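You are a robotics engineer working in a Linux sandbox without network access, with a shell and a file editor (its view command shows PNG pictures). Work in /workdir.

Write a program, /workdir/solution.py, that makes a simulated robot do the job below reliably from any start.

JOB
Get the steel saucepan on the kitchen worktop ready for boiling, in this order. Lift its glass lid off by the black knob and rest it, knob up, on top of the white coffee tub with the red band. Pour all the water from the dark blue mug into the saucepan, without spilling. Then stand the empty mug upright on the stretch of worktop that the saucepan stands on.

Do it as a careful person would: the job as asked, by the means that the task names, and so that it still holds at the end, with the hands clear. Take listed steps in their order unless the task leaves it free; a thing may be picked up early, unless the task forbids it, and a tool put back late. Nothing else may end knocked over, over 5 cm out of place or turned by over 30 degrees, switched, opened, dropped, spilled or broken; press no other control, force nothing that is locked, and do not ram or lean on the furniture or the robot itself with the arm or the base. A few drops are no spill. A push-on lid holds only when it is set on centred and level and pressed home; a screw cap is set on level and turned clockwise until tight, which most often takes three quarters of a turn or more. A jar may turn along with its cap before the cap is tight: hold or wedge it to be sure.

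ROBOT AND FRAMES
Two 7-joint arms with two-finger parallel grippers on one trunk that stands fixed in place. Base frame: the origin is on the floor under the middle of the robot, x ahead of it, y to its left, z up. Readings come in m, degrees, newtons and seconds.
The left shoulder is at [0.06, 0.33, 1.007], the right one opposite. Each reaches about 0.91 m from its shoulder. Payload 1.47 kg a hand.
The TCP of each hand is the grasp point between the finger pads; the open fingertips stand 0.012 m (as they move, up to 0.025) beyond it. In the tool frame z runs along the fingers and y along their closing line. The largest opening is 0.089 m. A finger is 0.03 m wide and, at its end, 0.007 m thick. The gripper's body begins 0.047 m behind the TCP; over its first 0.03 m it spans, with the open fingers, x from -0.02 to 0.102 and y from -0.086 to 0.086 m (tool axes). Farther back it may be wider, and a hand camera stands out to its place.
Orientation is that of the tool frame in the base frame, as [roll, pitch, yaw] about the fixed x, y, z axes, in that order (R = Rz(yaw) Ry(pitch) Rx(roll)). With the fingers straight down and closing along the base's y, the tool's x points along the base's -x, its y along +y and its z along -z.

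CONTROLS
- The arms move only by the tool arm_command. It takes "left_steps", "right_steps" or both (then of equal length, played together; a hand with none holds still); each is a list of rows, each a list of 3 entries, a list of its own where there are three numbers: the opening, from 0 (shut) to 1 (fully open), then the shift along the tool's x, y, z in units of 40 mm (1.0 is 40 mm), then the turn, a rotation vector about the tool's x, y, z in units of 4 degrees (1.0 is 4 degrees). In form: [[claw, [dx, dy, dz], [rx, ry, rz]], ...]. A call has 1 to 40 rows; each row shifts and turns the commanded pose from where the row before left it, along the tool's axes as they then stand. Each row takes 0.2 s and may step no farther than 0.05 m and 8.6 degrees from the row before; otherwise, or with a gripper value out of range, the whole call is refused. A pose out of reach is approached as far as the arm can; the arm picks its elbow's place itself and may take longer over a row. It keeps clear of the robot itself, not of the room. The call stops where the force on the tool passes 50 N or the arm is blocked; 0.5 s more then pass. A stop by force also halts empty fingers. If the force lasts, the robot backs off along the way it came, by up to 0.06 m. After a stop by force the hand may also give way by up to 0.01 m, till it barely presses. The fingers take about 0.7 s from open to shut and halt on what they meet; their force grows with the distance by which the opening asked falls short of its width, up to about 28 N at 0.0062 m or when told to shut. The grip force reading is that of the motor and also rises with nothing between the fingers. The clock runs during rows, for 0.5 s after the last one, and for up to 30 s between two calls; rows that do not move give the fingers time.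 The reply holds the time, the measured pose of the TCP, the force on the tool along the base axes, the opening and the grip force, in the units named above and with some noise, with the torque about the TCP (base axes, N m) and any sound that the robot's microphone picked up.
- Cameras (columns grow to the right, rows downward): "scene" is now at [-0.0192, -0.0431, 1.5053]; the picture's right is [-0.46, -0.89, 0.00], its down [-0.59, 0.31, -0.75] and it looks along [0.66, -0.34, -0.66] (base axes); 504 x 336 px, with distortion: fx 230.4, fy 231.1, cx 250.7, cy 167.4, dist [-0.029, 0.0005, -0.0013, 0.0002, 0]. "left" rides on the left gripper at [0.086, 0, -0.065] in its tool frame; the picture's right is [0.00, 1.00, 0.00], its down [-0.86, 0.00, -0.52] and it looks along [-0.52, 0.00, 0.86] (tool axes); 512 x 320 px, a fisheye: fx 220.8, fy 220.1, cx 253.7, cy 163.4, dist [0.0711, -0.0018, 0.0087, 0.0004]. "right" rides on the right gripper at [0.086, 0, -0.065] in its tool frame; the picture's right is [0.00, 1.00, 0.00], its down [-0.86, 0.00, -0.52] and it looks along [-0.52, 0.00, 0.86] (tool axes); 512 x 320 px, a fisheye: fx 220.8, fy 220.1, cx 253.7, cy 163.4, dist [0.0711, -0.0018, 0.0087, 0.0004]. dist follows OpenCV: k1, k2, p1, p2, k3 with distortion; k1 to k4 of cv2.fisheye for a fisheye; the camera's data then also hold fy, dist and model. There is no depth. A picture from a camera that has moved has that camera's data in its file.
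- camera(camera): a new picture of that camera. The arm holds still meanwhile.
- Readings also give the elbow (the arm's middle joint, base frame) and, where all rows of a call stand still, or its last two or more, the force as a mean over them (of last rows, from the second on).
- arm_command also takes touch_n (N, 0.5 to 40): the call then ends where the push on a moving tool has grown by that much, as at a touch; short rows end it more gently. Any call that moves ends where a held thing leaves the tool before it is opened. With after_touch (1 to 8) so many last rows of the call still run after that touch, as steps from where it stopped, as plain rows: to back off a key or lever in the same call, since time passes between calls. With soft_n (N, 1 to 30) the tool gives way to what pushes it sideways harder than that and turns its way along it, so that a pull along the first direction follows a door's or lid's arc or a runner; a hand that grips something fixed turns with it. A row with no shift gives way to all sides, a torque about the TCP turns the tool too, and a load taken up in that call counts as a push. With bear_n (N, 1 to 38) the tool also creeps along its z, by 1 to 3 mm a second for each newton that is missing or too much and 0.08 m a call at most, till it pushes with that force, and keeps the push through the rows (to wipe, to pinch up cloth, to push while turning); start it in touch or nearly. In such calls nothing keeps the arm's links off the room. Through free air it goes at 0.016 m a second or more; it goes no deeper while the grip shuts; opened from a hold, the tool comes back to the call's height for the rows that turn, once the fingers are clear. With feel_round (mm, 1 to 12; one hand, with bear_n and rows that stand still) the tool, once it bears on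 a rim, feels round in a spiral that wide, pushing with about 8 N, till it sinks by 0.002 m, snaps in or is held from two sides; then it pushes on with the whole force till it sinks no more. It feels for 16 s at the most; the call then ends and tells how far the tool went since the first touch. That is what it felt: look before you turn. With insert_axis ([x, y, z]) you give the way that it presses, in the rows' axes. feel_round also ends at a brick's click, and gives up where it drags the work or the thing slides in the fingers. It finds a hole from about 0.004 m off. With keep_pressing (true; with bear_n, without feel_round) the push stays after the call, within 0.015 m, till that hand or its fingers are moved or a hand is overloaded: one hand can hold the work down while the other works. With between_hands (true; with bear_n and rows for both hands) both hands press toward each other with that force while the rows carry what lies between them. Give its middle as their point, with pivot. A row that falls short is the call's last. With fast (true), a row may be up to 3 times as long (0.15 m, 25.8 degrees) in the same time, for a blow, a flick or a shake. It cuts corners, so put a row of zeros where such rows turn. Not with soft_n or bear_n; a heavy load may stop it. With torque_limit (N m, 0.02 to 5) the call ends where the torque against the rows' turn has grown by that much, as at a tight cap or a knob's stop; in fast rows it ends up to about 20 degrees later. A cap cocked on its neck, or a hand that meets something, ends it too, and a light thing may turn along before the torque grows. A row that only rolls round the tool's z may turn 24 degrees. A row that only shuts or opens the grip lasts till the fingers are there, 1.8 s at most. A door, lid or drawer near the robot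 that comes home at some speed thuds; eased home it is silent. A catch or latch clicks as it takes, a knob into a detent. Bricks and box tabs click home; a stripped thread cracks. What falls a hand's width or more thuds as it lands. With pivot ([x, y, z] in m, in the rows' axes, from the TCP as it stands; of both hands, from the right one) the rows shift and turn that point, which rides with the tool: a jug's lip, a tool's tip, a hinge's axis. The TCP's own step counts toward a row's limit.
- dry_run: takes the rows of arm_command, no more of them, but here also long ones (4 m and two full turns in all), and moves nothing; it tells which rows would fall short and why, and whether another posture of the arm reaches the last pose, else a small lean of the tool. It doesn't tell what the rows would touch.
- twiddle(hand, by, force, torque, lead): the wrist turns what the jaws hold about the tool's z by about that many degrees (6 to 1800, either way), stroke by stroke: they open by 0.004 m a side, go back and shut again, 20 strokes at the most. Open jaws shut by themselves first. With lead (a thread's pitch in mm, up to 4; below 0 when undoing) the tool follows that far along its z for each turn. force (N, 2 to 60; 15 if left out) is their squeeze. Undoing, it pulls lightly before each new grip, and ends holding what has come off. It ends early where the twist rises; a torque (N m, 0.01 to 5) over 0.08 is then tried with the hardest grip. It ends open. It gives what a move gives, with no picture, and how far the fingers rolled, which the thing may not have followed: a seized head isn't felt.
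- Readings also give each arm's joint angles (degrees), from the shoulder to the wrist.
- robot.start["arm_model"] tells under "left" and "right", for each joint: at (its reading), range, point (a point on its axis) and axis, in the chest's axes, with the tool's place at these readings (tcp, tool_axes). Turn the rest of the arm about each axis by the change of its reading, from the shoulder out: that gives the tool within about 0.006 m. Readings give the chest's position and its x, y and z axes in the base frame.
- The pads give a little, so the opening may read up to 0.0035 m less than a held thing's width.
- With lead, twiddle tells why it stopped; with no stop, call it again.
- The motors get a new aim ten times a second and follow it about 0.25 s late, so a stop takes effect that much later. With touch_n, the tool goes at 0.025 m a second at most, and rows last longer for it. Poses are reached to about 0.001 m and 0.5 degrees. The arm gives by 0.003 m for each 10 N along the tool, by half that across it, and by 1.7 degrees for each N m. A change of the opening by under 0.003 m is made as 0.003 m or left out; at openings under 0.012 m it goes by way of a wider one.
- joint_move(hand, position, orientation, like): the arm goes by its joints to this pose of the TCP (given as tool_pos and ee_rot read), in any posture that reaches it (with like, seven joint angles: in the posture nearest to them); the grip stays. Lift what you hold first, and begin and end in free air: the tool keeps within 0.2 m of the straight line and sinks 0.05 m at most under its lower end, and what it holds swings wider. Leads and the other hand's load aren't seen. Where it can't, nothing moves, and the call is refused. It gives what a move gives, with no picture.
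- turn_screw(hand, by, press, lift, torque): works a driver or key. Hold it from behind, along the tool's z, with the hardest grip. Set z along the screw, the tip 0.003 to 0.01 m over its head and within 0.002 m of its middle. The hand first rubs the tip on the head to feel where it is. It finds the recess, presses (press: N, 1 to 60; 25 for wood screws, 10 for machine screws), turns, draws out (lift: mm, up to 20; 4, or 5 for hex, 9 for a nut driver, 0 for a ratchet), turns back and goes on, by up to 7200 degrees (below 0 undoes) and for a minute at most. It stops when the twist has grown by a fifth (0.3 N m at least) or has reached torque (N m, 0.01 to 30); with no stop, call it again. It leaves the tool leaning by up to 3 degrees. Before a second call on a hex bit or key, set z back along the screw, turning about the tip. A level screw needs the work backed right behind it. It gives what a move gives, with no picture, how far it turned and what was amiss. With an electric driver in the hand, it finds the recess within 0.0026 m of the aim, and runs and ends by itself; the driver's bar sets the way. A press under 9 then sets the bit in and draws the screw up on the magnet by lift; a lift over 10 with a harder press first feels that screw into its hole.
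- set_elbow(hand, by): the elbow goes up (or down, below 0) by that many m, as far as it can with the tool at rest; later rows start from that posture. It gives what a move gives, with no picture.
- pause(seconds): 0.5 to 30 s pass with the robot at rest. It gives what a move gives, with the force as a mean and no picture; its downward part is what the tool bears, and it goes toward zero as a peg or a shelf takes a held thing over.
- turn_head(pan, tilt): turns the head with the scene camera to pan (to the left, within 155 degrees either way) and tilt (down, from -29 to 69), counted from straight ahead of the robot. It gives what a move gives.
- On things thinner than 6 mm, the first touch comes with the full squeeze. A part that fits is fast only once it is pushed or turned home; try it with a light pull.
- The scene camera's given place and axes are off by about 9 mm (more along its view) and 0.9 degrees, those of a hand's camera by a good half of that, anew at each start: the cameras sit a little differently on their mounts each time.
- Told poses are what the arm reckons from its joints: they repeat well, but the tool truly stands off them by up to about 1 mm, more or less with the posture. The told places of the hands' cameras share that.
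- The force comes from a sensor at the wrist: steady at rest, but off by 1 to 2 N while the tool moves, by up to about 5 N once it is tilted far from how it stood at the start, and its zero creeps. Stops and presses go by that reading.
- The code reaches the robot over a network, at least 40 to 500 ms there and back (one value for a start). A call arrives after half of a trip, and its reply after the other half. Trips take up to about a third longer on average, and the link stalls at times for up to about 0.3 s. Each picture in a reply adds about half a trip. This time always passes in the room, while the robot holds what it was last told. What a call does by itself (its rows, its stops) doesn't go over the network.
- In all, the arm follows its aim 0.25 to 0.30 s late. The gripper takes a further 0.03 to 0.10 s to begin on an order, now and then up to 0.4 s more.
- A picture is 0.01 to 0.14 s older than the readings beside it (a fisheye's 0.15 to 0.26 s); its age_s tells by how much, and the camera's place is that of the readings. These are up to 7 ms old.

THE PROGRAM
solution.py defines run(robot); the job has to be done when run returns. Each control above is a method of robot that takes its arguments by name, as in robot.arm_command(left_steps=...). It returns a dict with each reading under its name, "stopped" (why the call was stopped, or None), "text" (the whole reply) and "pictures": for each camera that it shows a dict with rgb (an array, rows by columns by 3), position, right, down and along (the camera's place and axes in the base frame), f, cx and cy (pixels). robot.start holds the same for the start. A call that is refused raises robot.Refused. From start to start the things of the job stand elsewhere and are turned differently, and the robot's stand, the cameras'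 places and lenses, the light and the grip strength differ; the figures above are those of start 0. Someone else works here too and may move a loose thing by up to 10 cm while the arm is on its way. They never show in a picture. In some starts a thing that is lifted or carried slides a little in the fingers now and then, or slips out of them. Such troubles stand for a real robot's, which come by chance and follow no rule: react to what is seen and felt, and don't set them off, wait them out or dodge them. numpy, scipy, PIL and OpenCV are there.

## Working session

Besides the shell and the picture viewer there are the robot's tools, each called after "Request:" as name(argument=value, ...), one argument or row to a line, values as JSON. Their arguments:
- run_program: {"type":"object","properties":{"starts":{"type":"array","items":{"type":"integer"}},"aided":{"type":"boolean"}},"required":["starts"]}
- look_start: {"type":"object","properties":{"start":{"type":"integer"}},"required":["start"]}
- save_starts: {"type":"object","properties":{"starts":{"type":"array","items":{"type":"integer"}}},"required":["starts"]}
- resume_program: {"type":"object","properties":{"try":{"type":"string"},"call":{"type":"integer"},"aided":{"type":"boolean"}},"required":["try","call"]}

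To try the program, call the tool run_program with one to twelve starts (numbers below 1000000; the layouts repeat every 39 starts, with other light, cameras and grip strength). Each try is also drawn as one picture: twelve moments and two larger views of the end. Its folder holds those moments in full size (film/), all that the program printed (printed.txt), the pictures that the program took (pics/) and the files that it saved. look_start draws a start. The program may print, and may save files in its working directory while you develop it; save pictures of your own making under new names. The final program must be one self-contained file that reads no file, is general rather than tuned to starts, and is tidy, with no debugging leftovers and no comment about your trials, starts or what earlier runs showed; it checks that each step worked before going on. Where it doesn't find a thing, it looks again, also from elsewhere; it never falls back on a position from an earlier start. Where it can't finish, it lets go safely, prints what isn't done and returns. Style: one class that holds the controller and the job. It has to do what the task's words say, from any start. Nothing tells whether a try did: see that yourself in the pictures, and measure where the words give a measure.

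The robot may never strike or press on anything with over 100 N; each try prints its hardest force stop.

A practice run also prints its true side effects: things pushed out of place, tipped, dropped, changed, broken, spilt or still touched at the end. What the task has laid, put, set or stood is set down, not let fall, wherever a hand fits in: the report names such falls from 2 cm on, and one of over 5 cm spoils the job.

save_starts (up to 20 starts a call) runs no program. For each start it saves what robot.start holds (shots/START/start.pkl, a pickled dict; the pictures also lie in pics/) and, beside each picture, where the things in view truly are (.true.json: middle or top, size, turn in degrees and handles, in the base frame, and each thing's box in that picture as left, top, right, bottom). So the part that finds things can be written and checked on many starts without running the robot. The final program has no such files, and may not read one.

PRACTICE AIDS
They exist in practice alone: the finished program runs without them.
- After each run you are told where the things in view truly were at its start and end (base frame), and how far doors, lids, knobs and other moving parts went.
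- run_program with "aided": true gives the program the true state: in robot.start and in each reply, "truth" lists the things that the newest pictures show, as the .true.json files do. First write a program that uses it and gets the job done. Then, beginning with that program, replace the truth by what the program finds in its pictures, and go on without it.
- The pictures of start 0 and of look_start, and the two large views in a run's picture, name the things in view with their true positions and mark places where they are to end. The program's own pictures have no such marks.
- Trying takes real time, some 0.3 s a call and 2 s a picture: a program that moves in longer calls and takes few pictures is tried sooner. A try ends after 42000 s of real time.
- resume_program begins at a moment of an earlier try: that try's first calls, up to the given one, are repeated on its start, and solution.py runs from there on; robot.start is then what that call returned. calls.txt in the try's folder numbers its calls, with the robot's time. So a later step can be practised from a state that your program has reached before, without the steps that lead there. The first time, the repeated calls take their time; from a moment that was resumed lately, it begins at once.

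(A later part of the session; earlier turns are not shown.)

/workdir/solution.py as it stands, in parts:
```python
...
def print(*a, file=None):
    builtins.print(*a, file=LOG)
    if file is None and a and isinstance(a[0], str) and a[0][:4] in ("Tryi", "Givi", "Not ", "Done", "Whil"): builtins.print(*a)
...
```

View /workdir/dev/v.png

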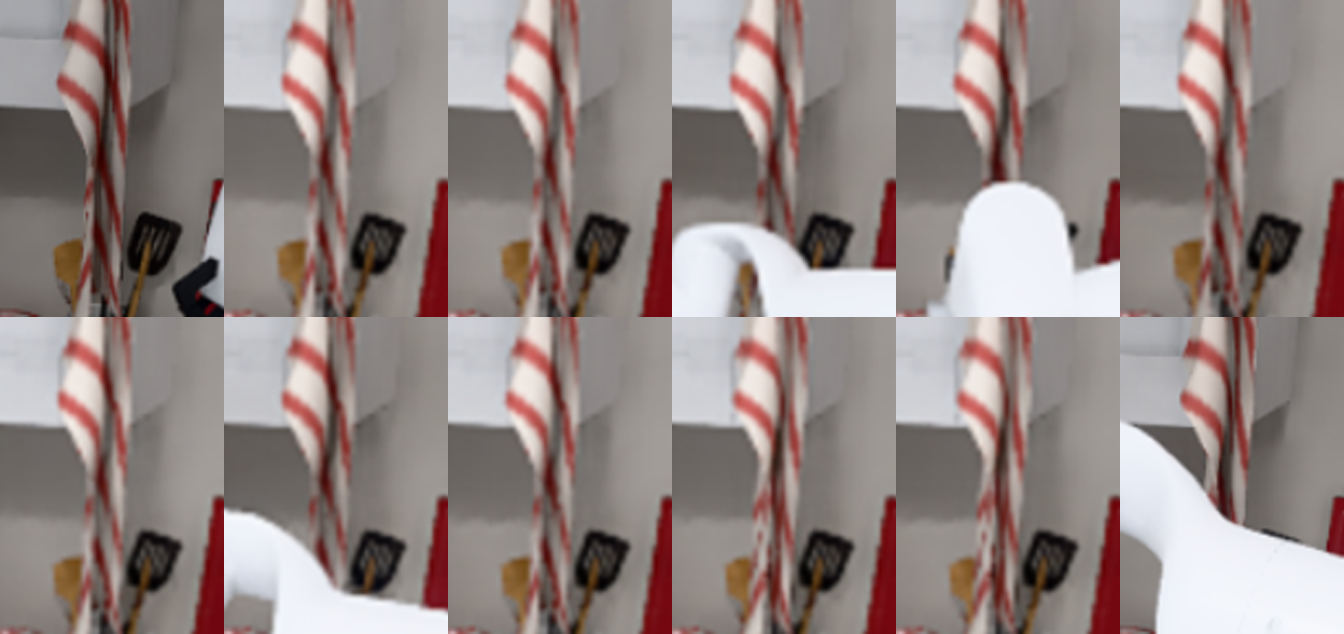

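```bash
cd /workdir && dev/build.sh final && grep -n -i -E 'DEBUG|LOG|open\(|pickle|truth|start [0-9]|trial' solution.py; awk 'length>120' solution.py; python -m pyflakes solution.py 2>&1 | head; python - <<'E'
import re,ast
s=open('/workdir/solution.py').read()
t=ast.parse(s)
names=set()
for n in ast.walk(t):
    if isinstance(n,(ast.FunctionDef,ast.ClassDef)): names.add(n.name)
for n in t.body:
    if isinstance(n,ast.Assign):
        for x in ast.walk(n.targets[0]):
            if isinstance(x,ast.Name): names.add(x.id)
    if isinstance(n,(ast.Import,ast.ImportFrom)):
        for a in n.names: names.add(a.asname or a.name)
print([n for n in names if len(re.findall(r'\b'+n+r'\b',s))<2])
E
cp solution.py dev/final_v3.py; rm -rf dev/src_v3; cp -r src dev/src_v3; cat src/b_vision.py src/c_find.py
```

```text
1217 ../solution.py
194:    red, green, blue = np.log(rgb).transpose(2, 0, 1)
195:    view.update(grey=rgb.mean(axis=2), light=np.log(rgb.mean(axis=2)), white=rgb.min(axis=2),
197:                colour=np.log(rgb.max(axis=2) / rgb.min(axis=2)))
248:    image = np.log(cv2.GaussianBlur(image, (0, 0), 0.6) + 60)
python3.13: No module named pyflakes
['__init__']
# ---------------------------------------------------------------- pictures

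def camera_of(picture, mount):
    """A picture's camera, corrected by mount: a shift and a rotation vector in its own axes."""
    axes = np.array([picture["right"], picture["down"], picture["along"]])
    return {"at": np.array(picture["position"]) + mount[:3] @ axes,
            "axes": Rotation.from_rotvec(mount[3:]).as_matrix().T @ axes,
            "focal": np.array([picture["f"], picture["fy"]]),
            "middle": np.array([picture["cx"], picture["cy"]]),
            "lens": np.r_[picture["dist"][3::-1], 1.0]}


def project(camera, points):
    """The pixels at which the fisheye shows these points."""
    local = (points - camera["at"]) @ camera["axes"].T
    off_axis = np.hypot(local[..., 0], local[..., 1]) + 1e-12
    angle = np.arctan2(off_axis, local[..., 2])
    scale = angle * np.polyval(camera["lens"], angle ** 2) / off_axis
    return camera["middle"] + camera["focal"] * local[..., :2] * scale[..., None]


def pixel_values(image, pixels):
    return map_coordinates(image, [pixels[..., 1], pixels[..., 0]], order=1, cval=np.nan)


def seen(view, channel, points):
    """What a channel of the view shows at these points; NaN where they are out of sight."""
    return pixel_values(view[channel], project(view, points))


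def make_view(picture, mount, tool, opening):
    """The camera with its picture as channels, in which plain grey worktop is about zero."""
    view = camera_of(picture, mount)
    rgb = cv2.GaussianBlur(picture["rgb"].astype(np.float32), (0, 0), 0.6) + 6
    rows, columns = np.indices(rgb.shape[:2])
    columns, rows = columns - view["middle"][0], rows - view["middle"][1]
    hidden = ((np.hypot(columns, rows) > 252) | (rows > 142)).astype(np.uint8)
    for box in finger_boxes(opening):
        corners = tool[0] + np.array(list(itertools.product(*box))) @ tool[1].T
        cv2.fillConvexPoly(hidden, cv2.convexHull(project(view, corners).astype(np.int32)), 1)
    hidden = cv2.dilate(hidden, np.ones((5, 5), np.uint8)) > 0
    greyish = ~hidden & (rgb.min(axis=2) > 0.7 * rgb.max(axis=2)) & (rgb.min(axis=2) > 40)
    rgb /= np.median(rgb[greyish], axis=0) if greyish.any() else rgb.mean()
    rgb[hidden] = np.nan
    red, green, blue = np.log(rgb).transpose(2, 0, 1)
    view.update(grey=rgb.mean(axis=2), light=np.log(rgb.mean(axis=2)), white=rgb.min(axis=2),
                red=red - np.maximum(green, blue), blue=blue - red,
                colour=np.log(rgb.max(axis=2) / rgb.min(axis=2)))
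    return view


def behind_mug(view, channel, rim, axis):
    """A channel of the view with the mug blanked out."""
    outline = np.vstack([0.045 * spokes(16) + z * UP for z in (0.003, -MUG_HEIGHT)])
    pixels = project(view, placed(outline, (rim, tipping(UP, axis))))
    return cv2.fillConvexPoly(view[channel].copy(), cv2.convexHull(pixels.astype(np.int32)), np.nan)


def edge_normals(camera, points, tangents, outward):
    """The pixels of outline points and the outline's outward normals there."""
    pixels = project(camera, points)
    normals = unit(project(camera, points + 1e-4 * tangents) - pixels)[:, ::-1] * [1, -1]
    away = project(camera, points + 1e-4 * outward) - pixels
    return pixels, normals * np.sign(np.sum(normals * away, axis=1))[:, None]


def nearest_edges(image, pixels, normals, reach, rise):
    """The steepest step along each normal, and its height. rise: +1 brighter outside, -1 darker, 0 either."""
    offsets = np.arange(-reach - 0.75, reach + 0.8, 0.25)
    profile = pixel_values(image, pixels[:, None] + normals[:, None] * offsets[:, None])
    steps = profile[:, 6:] - profile[:, :-6]
    rise = np.reshape(rise, (-1, 1))
    steps = np.nan_to_num(np.where(rise == 0, abs(steps), rise * steps))
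    best = np.argmax(steps * (1 - 0.5 * (offsets[3:-3] / reach) ** 2), axis=1)
    heights = np.where(np.isnan(profile).any(axis=1), np.nan, steps[np.arange(len(best)), best])
    return pixels + normals * offsets[best + 3, None], heights


def finger_outline():
    """Points on the edges of the open fingers that the camera sees, with tangents and outward directions."""
    points, tangents, outward = [], [], []
    for s in (-1, 1):
        y = s * FULL_OPENING / 2
        for a, b, count, out in (
                ((0.0141, y + s * 0.003, 0.0118), (0.0141, y + s * 0.0065, 0.0118), 4, (0, 0, 1)),
                ((0.011, y, 0.0107), (-0.011, y, 0.0107), 10, (0, -s, 0)),
                ((-0.0141, y, 0.007), (-0.0141, y, -0.016), 10, (0, -s, 0)),
                ((0.0141, y + s * 0.0085, 0.008), (0.0141, y + s * 0.0085, 0.0), 5, (0, s, 0)),
                ((0.0141, y + s * 0.0095, -0.007), (0.0141, y + s * 0.0095, -0.017), 5, (0, s, 0))):
            points += list(np.linspace(a, b, count))
            tangents += [np.subtract(b, a)] * count
            outward += [out] * count
    return np.array(points), unit(np.array(tangents)), np.array(outward, float)


def find_mount(pictures, tool):
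    """How the camera really sits, from the open fingers in the mean of pictures; the last was taken at tool."""
    image = np.mean([picture["rgb"].mean(axis=2) for picture in pictures], axis=0)
    image = np.log(cv2.GaussianBlur(image, (0, 0), 0.6) + 60)
    points, tangents, outward = (part @ tool[1].T for part in finger_outline())
    points += tool[0]
    told = camera_of(pictures[-1], np.zeros(6))
    normals = edge_normals(told, points, tangents, outward)[1]
    shifts = grid((0, 0), 0.018, 0.0012, np.arange(-0.024, 0.025, 0.003)).reshape(-1, 3)
    pixels = project(told, points - (shifts @ told["axes"])[:, None])
    contrast = pixel_values(image, pixels + 3 * normals) - pixel_values(image, pixels - 3 * normals)
    mount = np.r_[shifts[np.argmax(np.nansum(contrast, axis=1))], 0, 0, 0]
    doubt = np.repeat([0.02, 0.014], 3)
    for reach in (5, 3, 2):
        pixels, normals = edge_normals(camera_of(pictures[-1], mount), points, tangents, outward)
        edges, heights = nearest_edges(image, pixels, normals, reach, 1)
        sharp = heights > 0.02

        def misses(x):
            return np.sum((project(camera_of(pictures[-1], x), points) - edges) * normals, axis=1)[sharp]

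        mount = mount + least_squares(lambda change: np.r_[misses(mount + change), (mount + change) / doubt],
                                      np.zeros(6), loss="soft_l1", x_scale=0.001).x
    return mount if np.sum(abs(misses(mount)) < 1) > 0.75 * len(points) else None


def fit_circles(views, channel, circles, guess, reaches, doubt=0.05):
    """Moves a model's parameters until its circles lie on edges in the views.

    circles(parameters) lists (middle, axis, radius, rise, arc); arc is +1 for the side near the camera,
    -1 for the far side, 0 for all of it. doubt is how far each parameter may stray from the guess.
    Returns the parameters and the share of the visible outline that has an edge on it.
    """
    def outline(x):
        parts = []
        for middle, axis, radius, rise, arc in circles(x):
            out = spokes(60) @ tipping(UP, axis).T
            parts.append((middle + radius * out, np.cross(unit(axis), out), out, np.full(60, rise), np.full(60, arc)))
        return [np.concatenate(part) for part in zip(*parts)]

    x = guess = np.array(guess, float)
    for reach in reaches:
        points, tangents, outward, rise, arc = outline(x)
        matches, visible = [], 0
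        for view in views:
            pixels, normals = edge_normals(view, points, tangents, outward)
            edges, heights = nearest_edges(view[channel], pixels, normals, reach, rise)
            usable = ~np.isnan(heights) & (arc * np.sum(outward * unit(view["at"] - points), axis=1) >= 0)
            visible += usable.sum()
            matches.append((view, edges, normals, usable & (heights > 0.05)))

        def misses(y):
            moved = outline(y)[0]
            return np.concatenate([np.sum((project(view, moved) - edges) * normals, axis=1)[found]
                                   for view, edges, normals, found in matches])

        x = x + least_squares(lambda change: np.r_[misses(x + change) * 4 / reach, (x + change - guess) / doubt],
                              np.zeros(len(x)), loss="cauchy", x_scale=0.01).x
    return x, np.sum(abs(misses(x)) < 1.2) / max(visible, 25)


def peaks(places, scores, count, floor):
    """The places of the highest local maxima of scores, best first."""
    top = (scores == maximum_filter(scores, 7)) & (scores > floor)
    return places[top][np.argsort(-scores[top])[:count]]


def evidence(values, limit):
    """The mean of values along the last axis, each capped at limit, with unseen ones as zero."""
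    return np.nan_to_num(np.clip(values, -limit, limit)).mean(axis=-1) / limit


def ring_step(view, channel, places, inner, outer, count=20):
    """How much brighter the channel is on an inner than on an outer circle round each place."""
    return (seen(view, channel, places[..., None, :] + inner * spokes(count))
            - seen(view, channel, places[..., None, :] + outer * spokes(count)))


def ring_likeness(view, places, radius):
    """From 0 to 1, how much of a level circle round each place has an edge that runs along it.

    Steps across the circle are averaged along its arc before they count, which cancels the worktop's speckle.
    """
    inner, outer = (seen(view, "light", places[..., None, :] + (radius + dr) * spokes(72)) for dr in (-0.002, 0.002))
    across, along = inner - outer, np.roll(inner + outer, 1, axis=-1) - inner - outer
    in_sight = ~np.isnan(along)
    step, unrest = (uniform_filter1d(np.where(in_sight, values, 0), 5, mode="wrap")
                    for values in (across, across ** 2 + 0.6 * along ** 2))
    return np.mean(step ** 2 / (unrest + 0.0025), axis=-1) / np.maximum(in_sight.mean(axis=-1), 0.4)


def facing(view, places, radius, z):
    """Points at height z on the side of upright cylinders that faces the camera."""
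    toward = np.degrees(np.arctan2(view["at"][1] - places[..., 1], view["at"][0] - places[..., 0]))
    return places[..., None, :] * [1, 1, 0] + z * UP + radius * heading(toward[..., None] + np.linspace(-50, 50, 5))


def middle_value(values):
    values = np.array(values)[~np.isnan(values)]
    return np.median(values) if len(values) else np.nan


# ---------------------------------------------------------------- finding the things

def axis_of(parameters):
    return unit(np.array([parameters[3], parameters[4], 1.0]))


def lid_circles(x):
    knob, axis = x[:3], axis_of(x)
    ring = knob - KNOB_OVER_RING * axis
    return [(knob + 0.004 * axis, axis, KNOB_R - 0.001, 1, -1), (knob - 0.004 * axis, axis, KNOB_R - 0.001, 1, 1),
            (ring, axis, LID_GLASS_R, 1, 0), (ring - 0.002 * axis, axis, LID_R, 0, 0)]


def fit_lid(views, knob, slack):
    """The knob's middle and the lid's axis, given about where the knob is; None if no lid is there."""
    knob = fit_circles(views, "grey", lambda x: lid_circles(np.r_[x, 0, 0])[:2], knob, (6, 3, 2), slack)[0]
    leans = grid((0, 0), 0.75, 0.03, [1.0])[:, :, 0]
    axes = unit(leans)[..., None, :]
    out = unit(spokes(40) - axes * np.sum(spokes(40) * axes, axis=-1, keepdims=True))
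    rings = [knob - KNOB_OVER_RING * axes + radius * out
             for radius in (LID_GLASS_R - 0.002, LID_GLASS_R + 0.002, LID_R - 0.003, LID_R + 0.002)]
    scores = 0
    for view in views:
        glass, steel, rim, beyond = (seen(view, "light", ring) for ring in rings)
        scores = scores + evidence(steel - glass, 0.3) + evidence(abs(rim - beyond), 0.3)
    fits = [fit_circles(views, "grey", lid_circles, np.r_[knob, lean[:2]], (3, 2, 2), np.r_[slack, 0.05, 0.05])
            for lean in [UP, *peaks(leans, scores, 2, 0)]]
    x, share = max(fits, key=lambda fit: fit[1])
    if DEBUG: print("  lid", x, [round(f[1], 2) for f in fits])
    return (x[:3], axis_of(x)) if share > 0.6 else None


def find_lid(views, near, reach, heights):
    """Looks for a dark knob at one of these heights with the lid's steel ring round it."""
    places = grid(near, reach, 0.004, heights)
    shades = np.array([seen(view, "light", places) for view in views])
    dark = np.sum(shades < -0.45, axis=0) >= min(2, len(views))
    scores = np.zeros(dark.shape)
    for view in views:
        steps = -ring_step(view, "light", places[dark], 0.009, 0.025, 8)
        scores[dark] += (evidence(steps, 0.6) + evidence(np.sort(steps, axis=-1)[:, :2], 0.6)) / 2 / len(views)
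    slack = np.array([0.01, 0.01, 0.001 if len(heights) == 1 else 0.01])
    for knob in peaks(places, scores, 4, 0.3):
        if DEBUG: print("  knob", knob, scores[(places == knob).all(-1)])
        lid = fit_lid(views, knob, slack)
        if lid:
            return lid
    return None


def tub_circles(x):
    return [(at_height(x, TUB_TOP_Z), UP, TUB_R - 0.001, -1, -1),
            (at_height(x, BAND_HIGH_Z), UP, BAND_R + 0.0025, -1, 1),
            (at_height(x, BAND_LOW_Z), UP, BAND_R - 0.002, 1, 1)]


def find_tub(views, near, reach):
    """Looks for a red band with white below it; gives the middle of the tub's top."""
    places = grid(near, reach, 0.005, [TUB_TOP_Z])[:, :, 0]
    scores = 0
    for view in views:
        band = np.fmin(*(seen(view, "red", facing(view, places, BAND_R, BAND_LOW_Z + dz)) for dz in (0.008, 0.026)))
        wall = seen(view, "white", facing(view, places, BAND_R - 0.002, BAND_LOW_Z - 0.010))
        top = seen(view, "white", places[..., None, :] + 0.055 * spokes(8))
        scores = scores + evidence(np.minimum(band / 0.8, wall), 1) * (2 + evidence(top - 0.8, 0.3)) / (3 * len(views))
    for place in peaks(places, scores, 3, 0.3):
        x, share = fit_circles(views, "white", tub_circles, place[:2], (8, 5, 3, 2))
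        if DEBUG: print("  tub", x, scores[(places == place).all(-1)], share)
        if share > 0.45:
            return at_height(x, TUB_TOP_Z)
    return None


def find_mug(views, near, reach):
    """Looks for an upright mug, white inside and dark blue outside; gives the middle of its rim."""
    places = grid(near, reach, 0.0025, [MUG_RIM_Z])[:, :, 0]
    scores = np.mean([evidence(ring_step(view, "light", places, MUG_INNER_R - 0.004, MUG_R - 0.001), 0.5)
                      for view in views], axis=0)
    for place in peaks(places, scores, 4, 0.3):
        x, share = fit_circles(views, "grey", lambda x: [(x, UP, MUG_INNER_R, -1, 0)], place, (4, 2, 2),
                               np.array([0.01, 0.01, 0.001]))
        light = middle_value([seen(view, "light", facing(view, x, MUG_R - 0.001, x[2] - 0.004)) for view in views])
        blue = middle_value([seen(view, "blue", x + (MUG_R - 0.001) * spokes(24)) for view in views])
        if DEBUG: print("  mug", x, scores[(places == place).all(-1)], share, light, blue)
        if share > 0.6 and light < -0.25 and blue > 0.02:
            return x
    return None


def fit_held_mug(view, rim, axis, closing):
    """The rim's middle and the axis of the mug in the hand, where it may have slid or swung; None if unseen."""
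    ahead = unit(np.cross(closing, axis))
    frame = np.column_stack([ahead, np.cross(axis, ahead), axis])
    tries = np.stack(np.meshgrid(np.arange(-0.02, 0.031, 0.0015), 0, np.arange(-MUG_SLIDE, 0.017, 0.0015),
                                 np.arange(-0.5, 0.51, 0.1), 0), axis=-1).squeeze()
    axes = unit(tries[..., 3:] @ frame.T[:2] + axis)[..., None, :]
    out = spokes(24) @ frame.T
    out = unit(out - axes * np.sum(out * axes, axis=-1, keepdims=True))
    inside, on_rim = (seen(view, "light", rim + (tries[..., :3] @ frame.T)[..., None, :] + radius * out)
                      for radius in (MUG_INNER_R - 0.002, MUG_R - 0.001))
    scores = evidence(inside - on_rim, 0.8) - 0.25 * abs(tries[..., 3])

    def circles(x):
        return [(rim + frame @ x[:3], frame @ axis_of(x), MUG_INNER_R, -1, 0)]

    fits = [fit_circles([view], "grey", circles, guess, (6, 4, 2, 2)) for guess in peaks(tries, scores, 4, -1)]
    x, share = max(fits, key=lambda fit: fit[1] - 0.5 * abs(fit[0][3]))
    if DEBUG: print("  held mug", x, share)
    return circles(x)[0][:2] if share > 0.6 else None


def find_pan(views, near, reach):
    """Looks for the edges of the open pan's rim and floor, faint as they are; gives the middle of its top."""
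    places = grid(near, reach, 0.002, [PAN_RIM_Z])[:, :, 0]
    scores = np.mean([ring_likeness(view, places - depth * UP, radius)
                      for view in views for depth, radius in PAN_EDGES], axis=0)
    if DEBUG: print("  pan", [(p[:2], round(float(scores[(places == p).all(-1)][0]), 2)) for p in peaks(places, scores, 3, 0.1)])
    return next(iter(peaks(places, scores, 1, 0.37)), None)


def find_handle(view, mug):
    """The azimuth at which a dark bar stands out from the mug, seen from above; None if there is none."""
    spans = np.linspace((0.047, 0.018), (0.072, 0.026), 8)
    out = heading(AZIMUTHS)[:, None]
    points = mug + spans[:, :1] * out - spans[:, 1:] * UP
    aside = 0.011 * unit(np.cross(points - view["at"], out))
    left, on, right = (seen(view, "light", points + s * aside) for s in (-1, 0, 1))
    scores = evidence(np.minimum(left, right) - on, 0.7)
    return AZIMUTHS[np.argmax(scores)] if scores.max() > 0.3 else None


def find_front_edge(view, mug, others):
    """The worktop's edge near the mug, seen from above, as a point on it and the inward direction."""
    depths = np.arange(0.0, 0.25, 0.003)
    inward = heading(AZIMUTHS)[:, None, None]
    along = np.cross(inward, UP) * np.linspace(-0.14, 0.14, 36)[:, None]
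    points = at_height(mug, WORKTOP_Z) - depths[:, None, None] * inward + along
    steps = seen(view, "red", points - 0.005 * inward) - seen(view, "red", points + 0.005 * inward)
    scores = evidence(steps, 0.15)
    for thing in others:
        scores[np.sum((thing - points[:, :, 0]) * inward[:, 0], axis=-1) < 0.03] = 0
    i, j = np.unravel_index(np.argmax(scores), scores.shape)
    if DEBUG: print("  edge", AZIMUTHS[i], depths[j], scores[i, j], np.sort(scores[abs(wrap(AZIMUTHS - AZIMUTHS[i])) > 15].ravel())[-1])
    return (points[i, j].mean(axis=0), inward[i, 0, 0]) if scores[i, j] > 0.2 else None


def find_clutter(sightings, near):
    """Points over the worktop that look strongly coloured in every view, as does the worktop under them.

    sightings pairs each view with where the mug then stood, since it hides what lies behind it.
    """
    places = grid(near, 0.27, 0.006, WORKTOP_Z + np.array([0.003, 0.03, 0.055, 0.08, 0.105]))
    colours = np.array([pixel_values(behind_mug(view, "colour", mug, UP), project(view, places))
                        for view, mug in sightings])
    filled = (np.sum(colours > 0.75, axis=0) >= 2) & ~np.any(colours <= 0.3, axis=0)
    filled = minimum_filter(filled, (2, 2, 1))
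    return places[filled & maximum_filter(filled[:, :, :1], (5, 5, 1))]


DEBUG = True
```

Request:
run_program(
  starts=[224,225,226,227,228,229,230,231,232,233,234,235],
)

```text
start 224: the program ran to its end; ended at 172 s after 79 calls; force stops 0; side effects: none; picture: runs/043_start224/film.png
truly, at the start (base frame, m): saucepan lid middle [0.545, -0.346, 1.008], turned -135.0 degrees; coffee tub middle [0.75, -0.243, 1.004], turned 138.0 degrees; mug middle [0.672, -0.128, 0.959], turned -140.0 degrees; saucepan middle [0.495, -0.396, 0.951], turned -135.0 degrees; left kitchen worktop top [0.75, -0.407, 0.91], turned -135.0 degrees; striped dish towel middle [0.629, -0.432, 1.379], its own corners [[0.62, -0.416, 1.164], [0.622, -0.473, 1.18], [0.559, -0.415, 1.581], [0.679, -0.41, 1.492]], 14% lying open
truly, at the end (base frame, m): saucepan lid middle [0.753, -0.242, 1.126], turned -134.0 degrees; coffee tub middle [0.749, -0.243, 1.004], turned 138.0 degrees; mug middle [0.616, -0.201, 0.959], turned -120.0 degrees; saucepan middle [0.495, -0.396, 0.951], turned -135.0 degrees; left kitchen worktop top [0.75, -0.407, 0.91], turned -135.0 degrees; lid middle [0.749, -0.243, 1.096], turned 138.0 degrees; plastic cup middle [0.813, -0.049, 0.965], turned -135.0 degrees; striped dish towel middle [0.629, -0.432, 1.379], its own corners [[0.62, -0.416, 1.164], [0.622, -0.473, 1.18], [0.559, -0.415, 1.581], [0.679, -0.41, 1.492]], 14% lying open
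Done.

start 225: the program ran to its end; ended at 214 s after 101 calls; force stops 0; side effects: none; picture: runs/043_start225/film.png
truly, at the start (base frame, m): saucepan lid middle [0.509, -0.311, 1.008], turned -135.0 degrees; coffee tub middle [0.783, -0.213, 1.004], turned -46.0 degrees; mug middle [0.572, -0.147, 0.959], turned 161.0 degrees; saucepan middle [0.459, -0.361, 0.951], turned -135.0 degrees; left kitchen worktop top [0.715, -0.371, 0.91], turned -135.0 degrees; striped dish towel middle [0.593, -0.397, 1.379], its own corners [[0.585, -0.381, 1.164], [0.586, -0.437, 1.18], [0.524, -0.379, 1.581], [0.644, -0.375, 1.492]], 14% lying open
truly, at the end (base frame, m): saucepan lid middle [0.779, -0.214, 1.126], turned -135.0 degrees; coffee tub middle [0.783, -0.213, 1.004], turned -47.0 degrees; mug middle [0.584, -0.171, 0.959], turned -115.0 degrees; saucepan middle [0.459, -0.361, 0.951], turned -135.0 degrees; left kitchen worktop top [0.715, -0.371, 0.91], turned -135.0 degrees; lid middle [0.783, -0.213, 1.096], turned -47.0 degrees; striped dish towel middle [0.593, -0.397, 1.379], its own corners [[0.585, -0.381, 1.164], [0.586, -0.437, 1.18], [0.524, -0.379, 1.581], [0.644, -0.375, 1.492]], 14% lying open; plastic cup middle [0.778, -0.014, 0.965], turned -135.0 degrees
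Done.

start 226: the program ran to its end; ended at 194 s after 98 calls; force stops 0; side effects: none; picture: runs/043_start226/film.png
truly, at the start (base frame, m): saucepan lid middle [0.545, -0.276, 1.008], turned -135.0 degrees; coffee tub middle [0.788, -0.201, 1.004], turned -135.0 degrees; mug middle [0.692, -0.039, 0.959], turned 165.0 degrees; saucepan middle [0.495, -0.326, 0.951], turned -135.0 degrees; left kitchen worktop top [0.75, -0.336, 0.91], turned -135.0 degrees; striped dish towel middle [0.629, -0.361, 1.379], its own corners [[0.62, -0.345, 1.164], [0.622, -0.402, 1.18], [0.559, -0.344, 1.581], [0.679, -0.34, 1.492]], 14% lying open
truly, at the end (base frame, m): saucepan lid middle [0.79, -0.2, 1.126], turned -134.0 degrees; coffee tub middle [0.789, -0.202, 1.004], turned -136.0 degrees; mug middle [0.626, -0.14, 0.959], turned -131.0 degrees; saucepan middle [0.494, -0.326, 0.951], turned -135.0 degrees; left kitchen worktop top [0.75, -0.336, 0.91], turned -135.0 degrees; lid middle [0.789, -0.202, 1.096], turned -136.0 degrees; striped dish towel middle [0.629, -0.361, 1.379], its own corners [[0.62, -0.345, 1.164], [0.622, -0.402, 1.18], [0.559, -0.344, 1.581], [0.679, -0.34, 1.492]], 14% lying open; plastic cup middle [0.813, 0.021, 0.965], turned -135.0 degrees
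Done.

start 227: the program ran to its end; ended at 163 s after 78 calls; force stops 0; side effects: none; picture: runs/043_start227/film.png
truly, at the start (base frame, m): saucepan lid middle [0.545, -0.276, 1.008], turned -135.0 degrees; coffee tub middle [0.765, -0.216, 1.004], turned -27.0 degrees; mug middle [0.644, -0.057, 0.959], turned -144.0 degrees; saucepan middle [0.495, -0.326, 0.951], turned -135.0 degrees; left kitchen worktop top [0.75, -0.336, 0.91], turned -135.0 degrees; striped dish towel middle [0.629, -0.361, 1.379], its own corners [[0.62, -0.345, 1.164], [0.622, -0.402, 1.18], [0.559, -0.344, 1.581], [0.679, -0.34, 1.492]], 14% lying open
truly, at the end (base frame, m): saucepan lid middle [0.767, -0.215, 1.126], turned -135.0 degrees; coffee tub middle [0.765, -0.217, 1.004], turned -27.0 degrees; mug middle [0.625, -0.137, 0.959], turned -123.0 degrees; saucepan middle [0.495, -0.326, 0.951], turned -135.0 degrees; left kitchen worktop top [0.75, -0.336, 0.91], turned -135.0 degrees; lid middle [0.765, -0.217, 1.096], turned -27.0 degrees; striped dish towel middle [0.629, -0.361, 1.379], its own corners [[0.62, -0.345, 1.164], [0.622, -0.402, 1.18], [0.559, -0.344, 1.581], [0.679, -0.34, 1.492]], 14% lying open; plastic cup middle [0.813, 0.021, 0.965], turned -135.0 degrees
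Done.

start 228: the program ran to its end; ended at 233 s after 123 calls; force stops 0; side effects: none; picture: runs/043_start228/film.png
truly, at the start (base frame, m): saucepan lid middle [0.509, -0.311, 1.008], turned -135.0 degrees; coffee tub middle [0.753, -0.237, 1.004], turned -135.0 degrees; mug middle [0.634, -0.142, 0.959], turned 53.0 degrees; saucepan middle [0.459, -0.361, 0.951], turned -135.0 degrees; left kitchen worktop top [0.715, -0.371, 0.91], turned -135.0 degrees; lid middle [0.753, -0.237, 1.096], turned -135.0 degrees; striped dish towel middle [0.593, -0.397, 1.379], its own corners [[0.585, -0.381, 1.164], [0.586, -0.437, 1.18], [0.524, -0.379, 1.581], [0.644, -0.375, 1.492]], 14% lying open; plastic cup middle [0.778, -0.014, 0.965], turned -135.0 degrees
truly, at the end (base frame, m): saucepan lid middle [0.751, -0.236, 1.126], turned -134.0 degrees; coffee tub middle [0.753, -0.238, 1.004], turned -136.0 degrees; mug middle [0.585, -0.172, 0.959], turned -116.0 degrees; saucepan middle [0.459, -0.361, 0.951], turned -135.0 degrees; left kitchen worktop top [0.715, -0.371, 0.91], turned -135.0 degrees; lid middle [0.753, -0.238, 1.096], turned -136.0 degrees; striped dish towel middle [0.593, -0.397, 1.379], its own corners [[0.585, -0.381, 1.164], [0.586, -0.437, 1.18], [0.524, -0.379, 1.581], [0.644, -0.375, 1.492]], 14% lying open; plastic cup middle [0.778, -0.014, 0.965], turned -135.0 degrees
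Done.

start 229: the program ran to its end; ended at 200 s after 104 calls; force stops 0; side effects: none; picture: runs/043_start229/film.png
truly, at the start (base frame, m): saucepan lid middle [0.509, -0.311, 1.008], turned -135.0 degrees; coffee tub middle [0.776, -0.198, 1.004], turned -135.0 degrees; mug middle [0.652, -0.079, 0.959], turned 166.0 degrees; saucepan middle [0.459, -0.361, 0.951], turned -135.0 degrees; left kitchen worktop top [0.715, -0.371, 0.91], turned -135.0 degrees; striped dish towel middle [0.593, -0.397, 1.379], its own corners [[0.585, -0.381, 1.164], [0.586, -0.437, 1.18], [0.524, -0.379, 1.581], [0.644, -0.375, 1.492]], 14% lying open; lid middle [0.776, -0.198, 1.096], turned -135.0 degrees; plastic cup middle [0.778, -0.014, 0.965], turned -135.0 degrees
truly, at the end (base frame, m): saucepan lid middle [0.778, -0.197, 1.126], turned -135.0 degrees; coffee tub middle [0.776, -0.198, 1.004], turned -136.0 degrees; mug middle [0.593, -0.17, 0.959], turned -119.0 degrees; saucepan middle [0.459, -0.361, 0.951], turned -135.0 degrees; left kitchen worktop top [0.715, -0.371, 0.91], turned -135.0 degrees; lid middle [0.776, -0.198, 1.096], turned -136.0 degrees; striped dish towel middle [0.593, -0.397, 1.379], its own corners [[0.585, -0.381, 1.164], [0.586, -0.437, 1.18], [0.524, -0.379, 1.581], [0.644, -0.375, 1.492]], 14% lying open; plastic cup middle [0.778, -0.014, 0.965], turned -135.0 degrees
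Done.

start 230: the program ran to its end; ended at 246 s after 117 calls; force stops 0; side effects: none; picture: runs/043_start230/film.png
truly, at the start (base frame, m): saucepan lid middle [0.509, -0.382, 1.008], turned -135.0 degrees; coffee tub middle [0.784, -0.276, 1.004], turned -124.0 degrees; mug middle [0.615, -0.19, 0.959], turned 44.0 degrees; saucepan middle [0.459, -0.432, 0.951], turned -135.0 degrees; left kitchen worktop top [0.715, -0.442, 0.91], turned -135.0 degrees
truly, at the end (base frame, m): saucepan lid middle [0.782, -0.277, 1.126], turned -135.0 degrees; coffee tub middle [0.783, -0.276, 1.004], turned -124.0 degrees; mug middle [0.608, -0.243, 0.959], turned -105.0 degrees; saucepan middle [0.459, -0.432, 0.951], turned -135.0 degrees; left kitchen worktop top [0.715, -0.442, 0.91], turned -135.0 degrees; lid middle [0.783, -0.276, 1.096], turned -124.0 degrees; plastic cup middle [0.778, -0.085, 0.965], turned -135.0 degrees; striped dish towel middle [0.593, -0.467, 1.379], its own corners [[0.585, -0.451, 1.164], [0.586, -0.508, 1.18], [0.524, -0.45, 1.581], [0.644, -0.446, 1.492]], 14% lying open
Done.

start 231: the program ran to its end; ended at 205 s after 104 calls; force stops 0; side effects: none; picture: runs/043_start231/film.png
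truly, at the start (base frame, m): saucepan lid middle [0.509, -0.311, 1.008], turned -135.0 degrees; coffee tub middle [0.788, -0.217, 1.004], turned 137.0 degrees; mug middle [0.675, -0.106, 0.959], turned 128.0 degrees; saucepan middle [0.459, -0.361, 0.951], turned -135.0 degrees; left kitchen worktop top [0.715, -0.371, 0.91], turned -135.0 degrees; striped dish towel middle [0.593, -0.397, 1.379], its own corners [[0.585, -0.381, 1.164], [0.586, -0.437, 1.18], [0.524, -0.379, 1.581], [0.644, -0.375, 1.492]], 14% lying open
truly, at the end (base frame, m): saucepan lid middle [0.788, -0.217, 1.126], turned -132.0 degrees; coffee tub middle [0.789, -0.218, 1.004], turned 135.0 degrees; mug middle [0.582, -0.178, 0.959], turned -134.0 degrees; saucepan middle [0.459, -0.361, 0.951], turned -135.0 degrees; left kitchen worktop top [0.715, -0.371, 0.91], turned -135.0 degrees; lid middle [0.789, -0.218, 1.096], turned 135.0 degrees; striped dish towel middle [0.593, -0.397, 1.379], its own corners [[0.585, -0.381, 1.164], [0.586, -0.437, 1.18], [0.524, -0.379, 1.581], [0.644, -0.375, 1.492]], 14% lying open; plastic cup middle [0.778, -0.014, 0.965], turned -135.0 degrees
Done.

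start 232: the program ran to its end; ended at 211 s after 97 calls; force stops 0; side effects: none; picture: runs/043_start232/film.png
truly, at the start (base frame, m): saucepan lid middle [0.509, -0.311, 1.008], turned -135.0 degrees; coffee tub middle [0.753, -0.237, 1.004], turned -135.0 degrees; mug middle [0.593, -0.173, 0.959], turned 138.0 degrees; saucepan middle [0.459, -0.361, 0.951], turned -135.0 degrees; left kitchen worktop top [0.715, -0.371, 0.91], turned -135.0 degrees; striped dish towel middle [0.593, -0.397, 1.379], its own corners [[0.585, -0.381, 1.164], [0.586, -0.437, 1.18], [0.524, -0.379, 1.581], [0.644, -0.375, 1.492]], 14% lying open
truly, at the end (base frame, m): saucepan lid middle [0.753, -0.236, 1.126], turned -135.0 degrees; coffee tub middle [0.753, -0.237, 1.004], turned -136.0 degrees; mug middle [0.596, -0.18, 0.959], turned -128.0 degrees; saucepan middle [0.459, -0.361, 0.951], turned -135.0 degrees; left kitchen worktop top [0.715, -0.371, 0.91], turned -135.0 degrees; lid middle [0.753, -0.237, 1.096], turned -136.0 degrees; striped dish towel middle [0.593, -0.397, 1.379], its own corners [[0.585, -0.381, 1.164], [0.586, -0.437, 1.18], [0.524, -0.379, 1.581], [0.644, -0.375, 1.492]], 14% lying open; plastic cup middle [0.778, -0.014, 0.965], turned -135.0 degrees
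Done.

start 233: the program ran to its end; ended at 218 s after 103 calls; force stops 0; side effects: none; picture: runs/043_start233/film.png
truly, at the start (base frame, m): saucepan lid middle [0.545, -0.346, 1.008], turned -135.0 degrees; coffee tub middle [0.788, -0.272, 1.004], turned -135.0 degrees; mug middle [0.671, -0.15, 0.959], turned -39.0 degrees; saucepan middle [0.495, -0.396, 0.951], turned -135.0 degrees; left kitchen worktop top [0.75, -0.407, 0.91], turned -135.0 degrees
truly, at the end (base frame, m): saucepan lid middle [0.788, -0.272, 1.126], turned -135.0 degrees; coffee tub middle [0.788, -0.273, 1.004], turned -136.0 degrees; mug middle [0.618, -0.205, 0.959], turned -120.0 degrees; saucepan middle [0.495, -0.396, 0.951], turned -135.0 degrees; left kitchen worktop top [0.75, -0.407, 0.91], turned -135.0 degrees; lid middle [0.788, -0.273, 1.096], turned -136.0 degrees; plastic cup middle [0.813, -0.049, 0.965], turned -135.0 degrees; striped dish towel middle [0.629, -0.432, 1.379], its own corners [[0.62, -0.416, 1.164], [0.622, -0.473, 1.18], [0.559, -0.415, 1.581], [0.679, -0.41, 1.492]], 14% lying open
Done.

start 234: the program ran to its end; ended at 188 s after 97 calls; force stops 0; side effects: none; picture: runs/043_start234/film.png
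truly, at the start (base frame, m): saucepan lid middle [0.509, -0.311, 1.008], turned -135.0 degrees; coffee tub middle [0.753, -0.237, 1.004], turned -135.0 degrees; mug middle [0.632, -0.118, 0.959], turned 164.0 degrees; saucepan middle [0.459, -0.361, 0.951], turned -135.0 degrees; left kitchen worktop top [0.715, -0.371, 0.91], turned -135.0 degrees; striped dish towel middle [0.593, -0.397, 1.379], its own corners [[0.585, -0.381, 1.164], [0.586, -0.437, 1.18], [0.524, -0.379, 1.581], [0.644, -0.375, 1.492]], 14% lying open
truly, at the end (base frame, m): saucepan lid middle [0.753, -0.236, 1.126], turned -135.0 degrees; coffee tub middle [0.753, -0.237, 1.004], turned -135.0 degrees; mug middle [0.59, -0.175, 0.959], turned -113.0 degrees; saucepan middle [0.459, -0.361, 0.951], turned -135.0 degrees; left kitchen worktop top [0.715, -0.371, 0.91], turned -135.0 degrees; lid middle [0.753, -0.237, 1.096], turned -135.0 degrees; striped dish towel middle [0.593, -0.397, 1.379], its own corners [[0.585, -0.381, 1.164], [0.586, -0.437, 1.18], [0.524, -0.379, 1.581], [0.644, -0.375, 1.492]], 14% lying open; plastic cup middle [0.778, -0.014, 0.965], turned -135.0 degrees
Done.

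start 235: the program ran to its end; ended at 169 s after 81 calls; force stops 0; side effects: none; picture: runs/043_start235/film.png
truly, at the start (base frame, m): saucepan lid middle [0.509, -0.382, 1.008], turned -135.0 degrees; coffee tub middle [0.753, -0.308, 1.004], turned -135.0 degrees; mug middle [0.614, -0.205, 0.959], turned -112.0 degrees; saucepan middle [0.459, -0.432, 0.951], turned -135.0 degrees; left kitchen worktop top [0.715, -0.442, 0.91], turned -135.0 degrees; striped dish towel middle [0.593, -0.467, 1.379], its own corners [[0.585, -0.452, 1.164], [0.586, -0.508, 1.18], [0.524, -0.45, 1.581], [0.643, -0.446, 1.492]], 14% lying open
truly, at the end (base frame, m): saucepan lid middle [0.756, -0.305, 1.126], turned -132.0 degrees; coffee tub middle [0.753, -0.307, 1.004], turned -134.0 degrees; mug middle [0.59, -0.242, 0.959], turned -118.0 degrees; saucepan middle [0.459, -0.432, 0.951], turned -135.0 degrees; left kitchen worktop top [0.715, -0.442, 0.91], turned -135.0 degrees; lid middle [0.753, -0.307, 1.096], turned -134.0 degrees; plastic cup middle [0.778, -0.085, 0.965], turned -135.0 degrees; striped dish towel middle [0.593, -0.467, 1.379], its own corners [[0.585, -0.452, 1.164], [0.586, -0.508, 1.18], [0.524, -0.45, 1.581], [0.643, -0.446, 1.492]], 14% lying open
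Done.
```

```bash
cd /workdir && ls runs/043_start224 runs/043_start224/pics | head -50; python - <<'E'
import cv2,glob,numpy as np
ims=[]
for d in sorted(glob.glob('runs/043_*')):
    fs=sorted(glob.glob(d+'/pics/*right.png'))
    im=cv2.imread(fs[-2]); cv2.putText(im,d[-3:],(4,20),0,.7,(0,255,255),2); ims.append(im)
cv2.imwrite('dev/v.png',np.vstack([np.hstack(ims[i:i+3]) for i in range(0,12,3)]))
E
```

```text
runs/043_start224:
calls.txt
film
film.png
pics
printed.txt
solution.py

runs/043_start224/pics:
000_left.json
000_left.png
000_right.json
000_right.png
000_scene.json
000_scene.png
005_right.json
005_right.png
007_right.json
007_right.png
010_right.json
010_right.png
012_right.json
012_right.png
015_right.json
015_right.png
019_right.json
019_right.png
023_right.json
023_right.png
025_right.json
025_right.png
028_right.json
028_right.png
041_right.json
041_right.png
045_right.json
045_right.png
047_right.json
047_right.png
053_right.json
053_right.png
057_right.json
057_right.png
061_right.json
061_right.png
063_right.json
063_right.png
069_right.json
069_right.png
075_right.json
```

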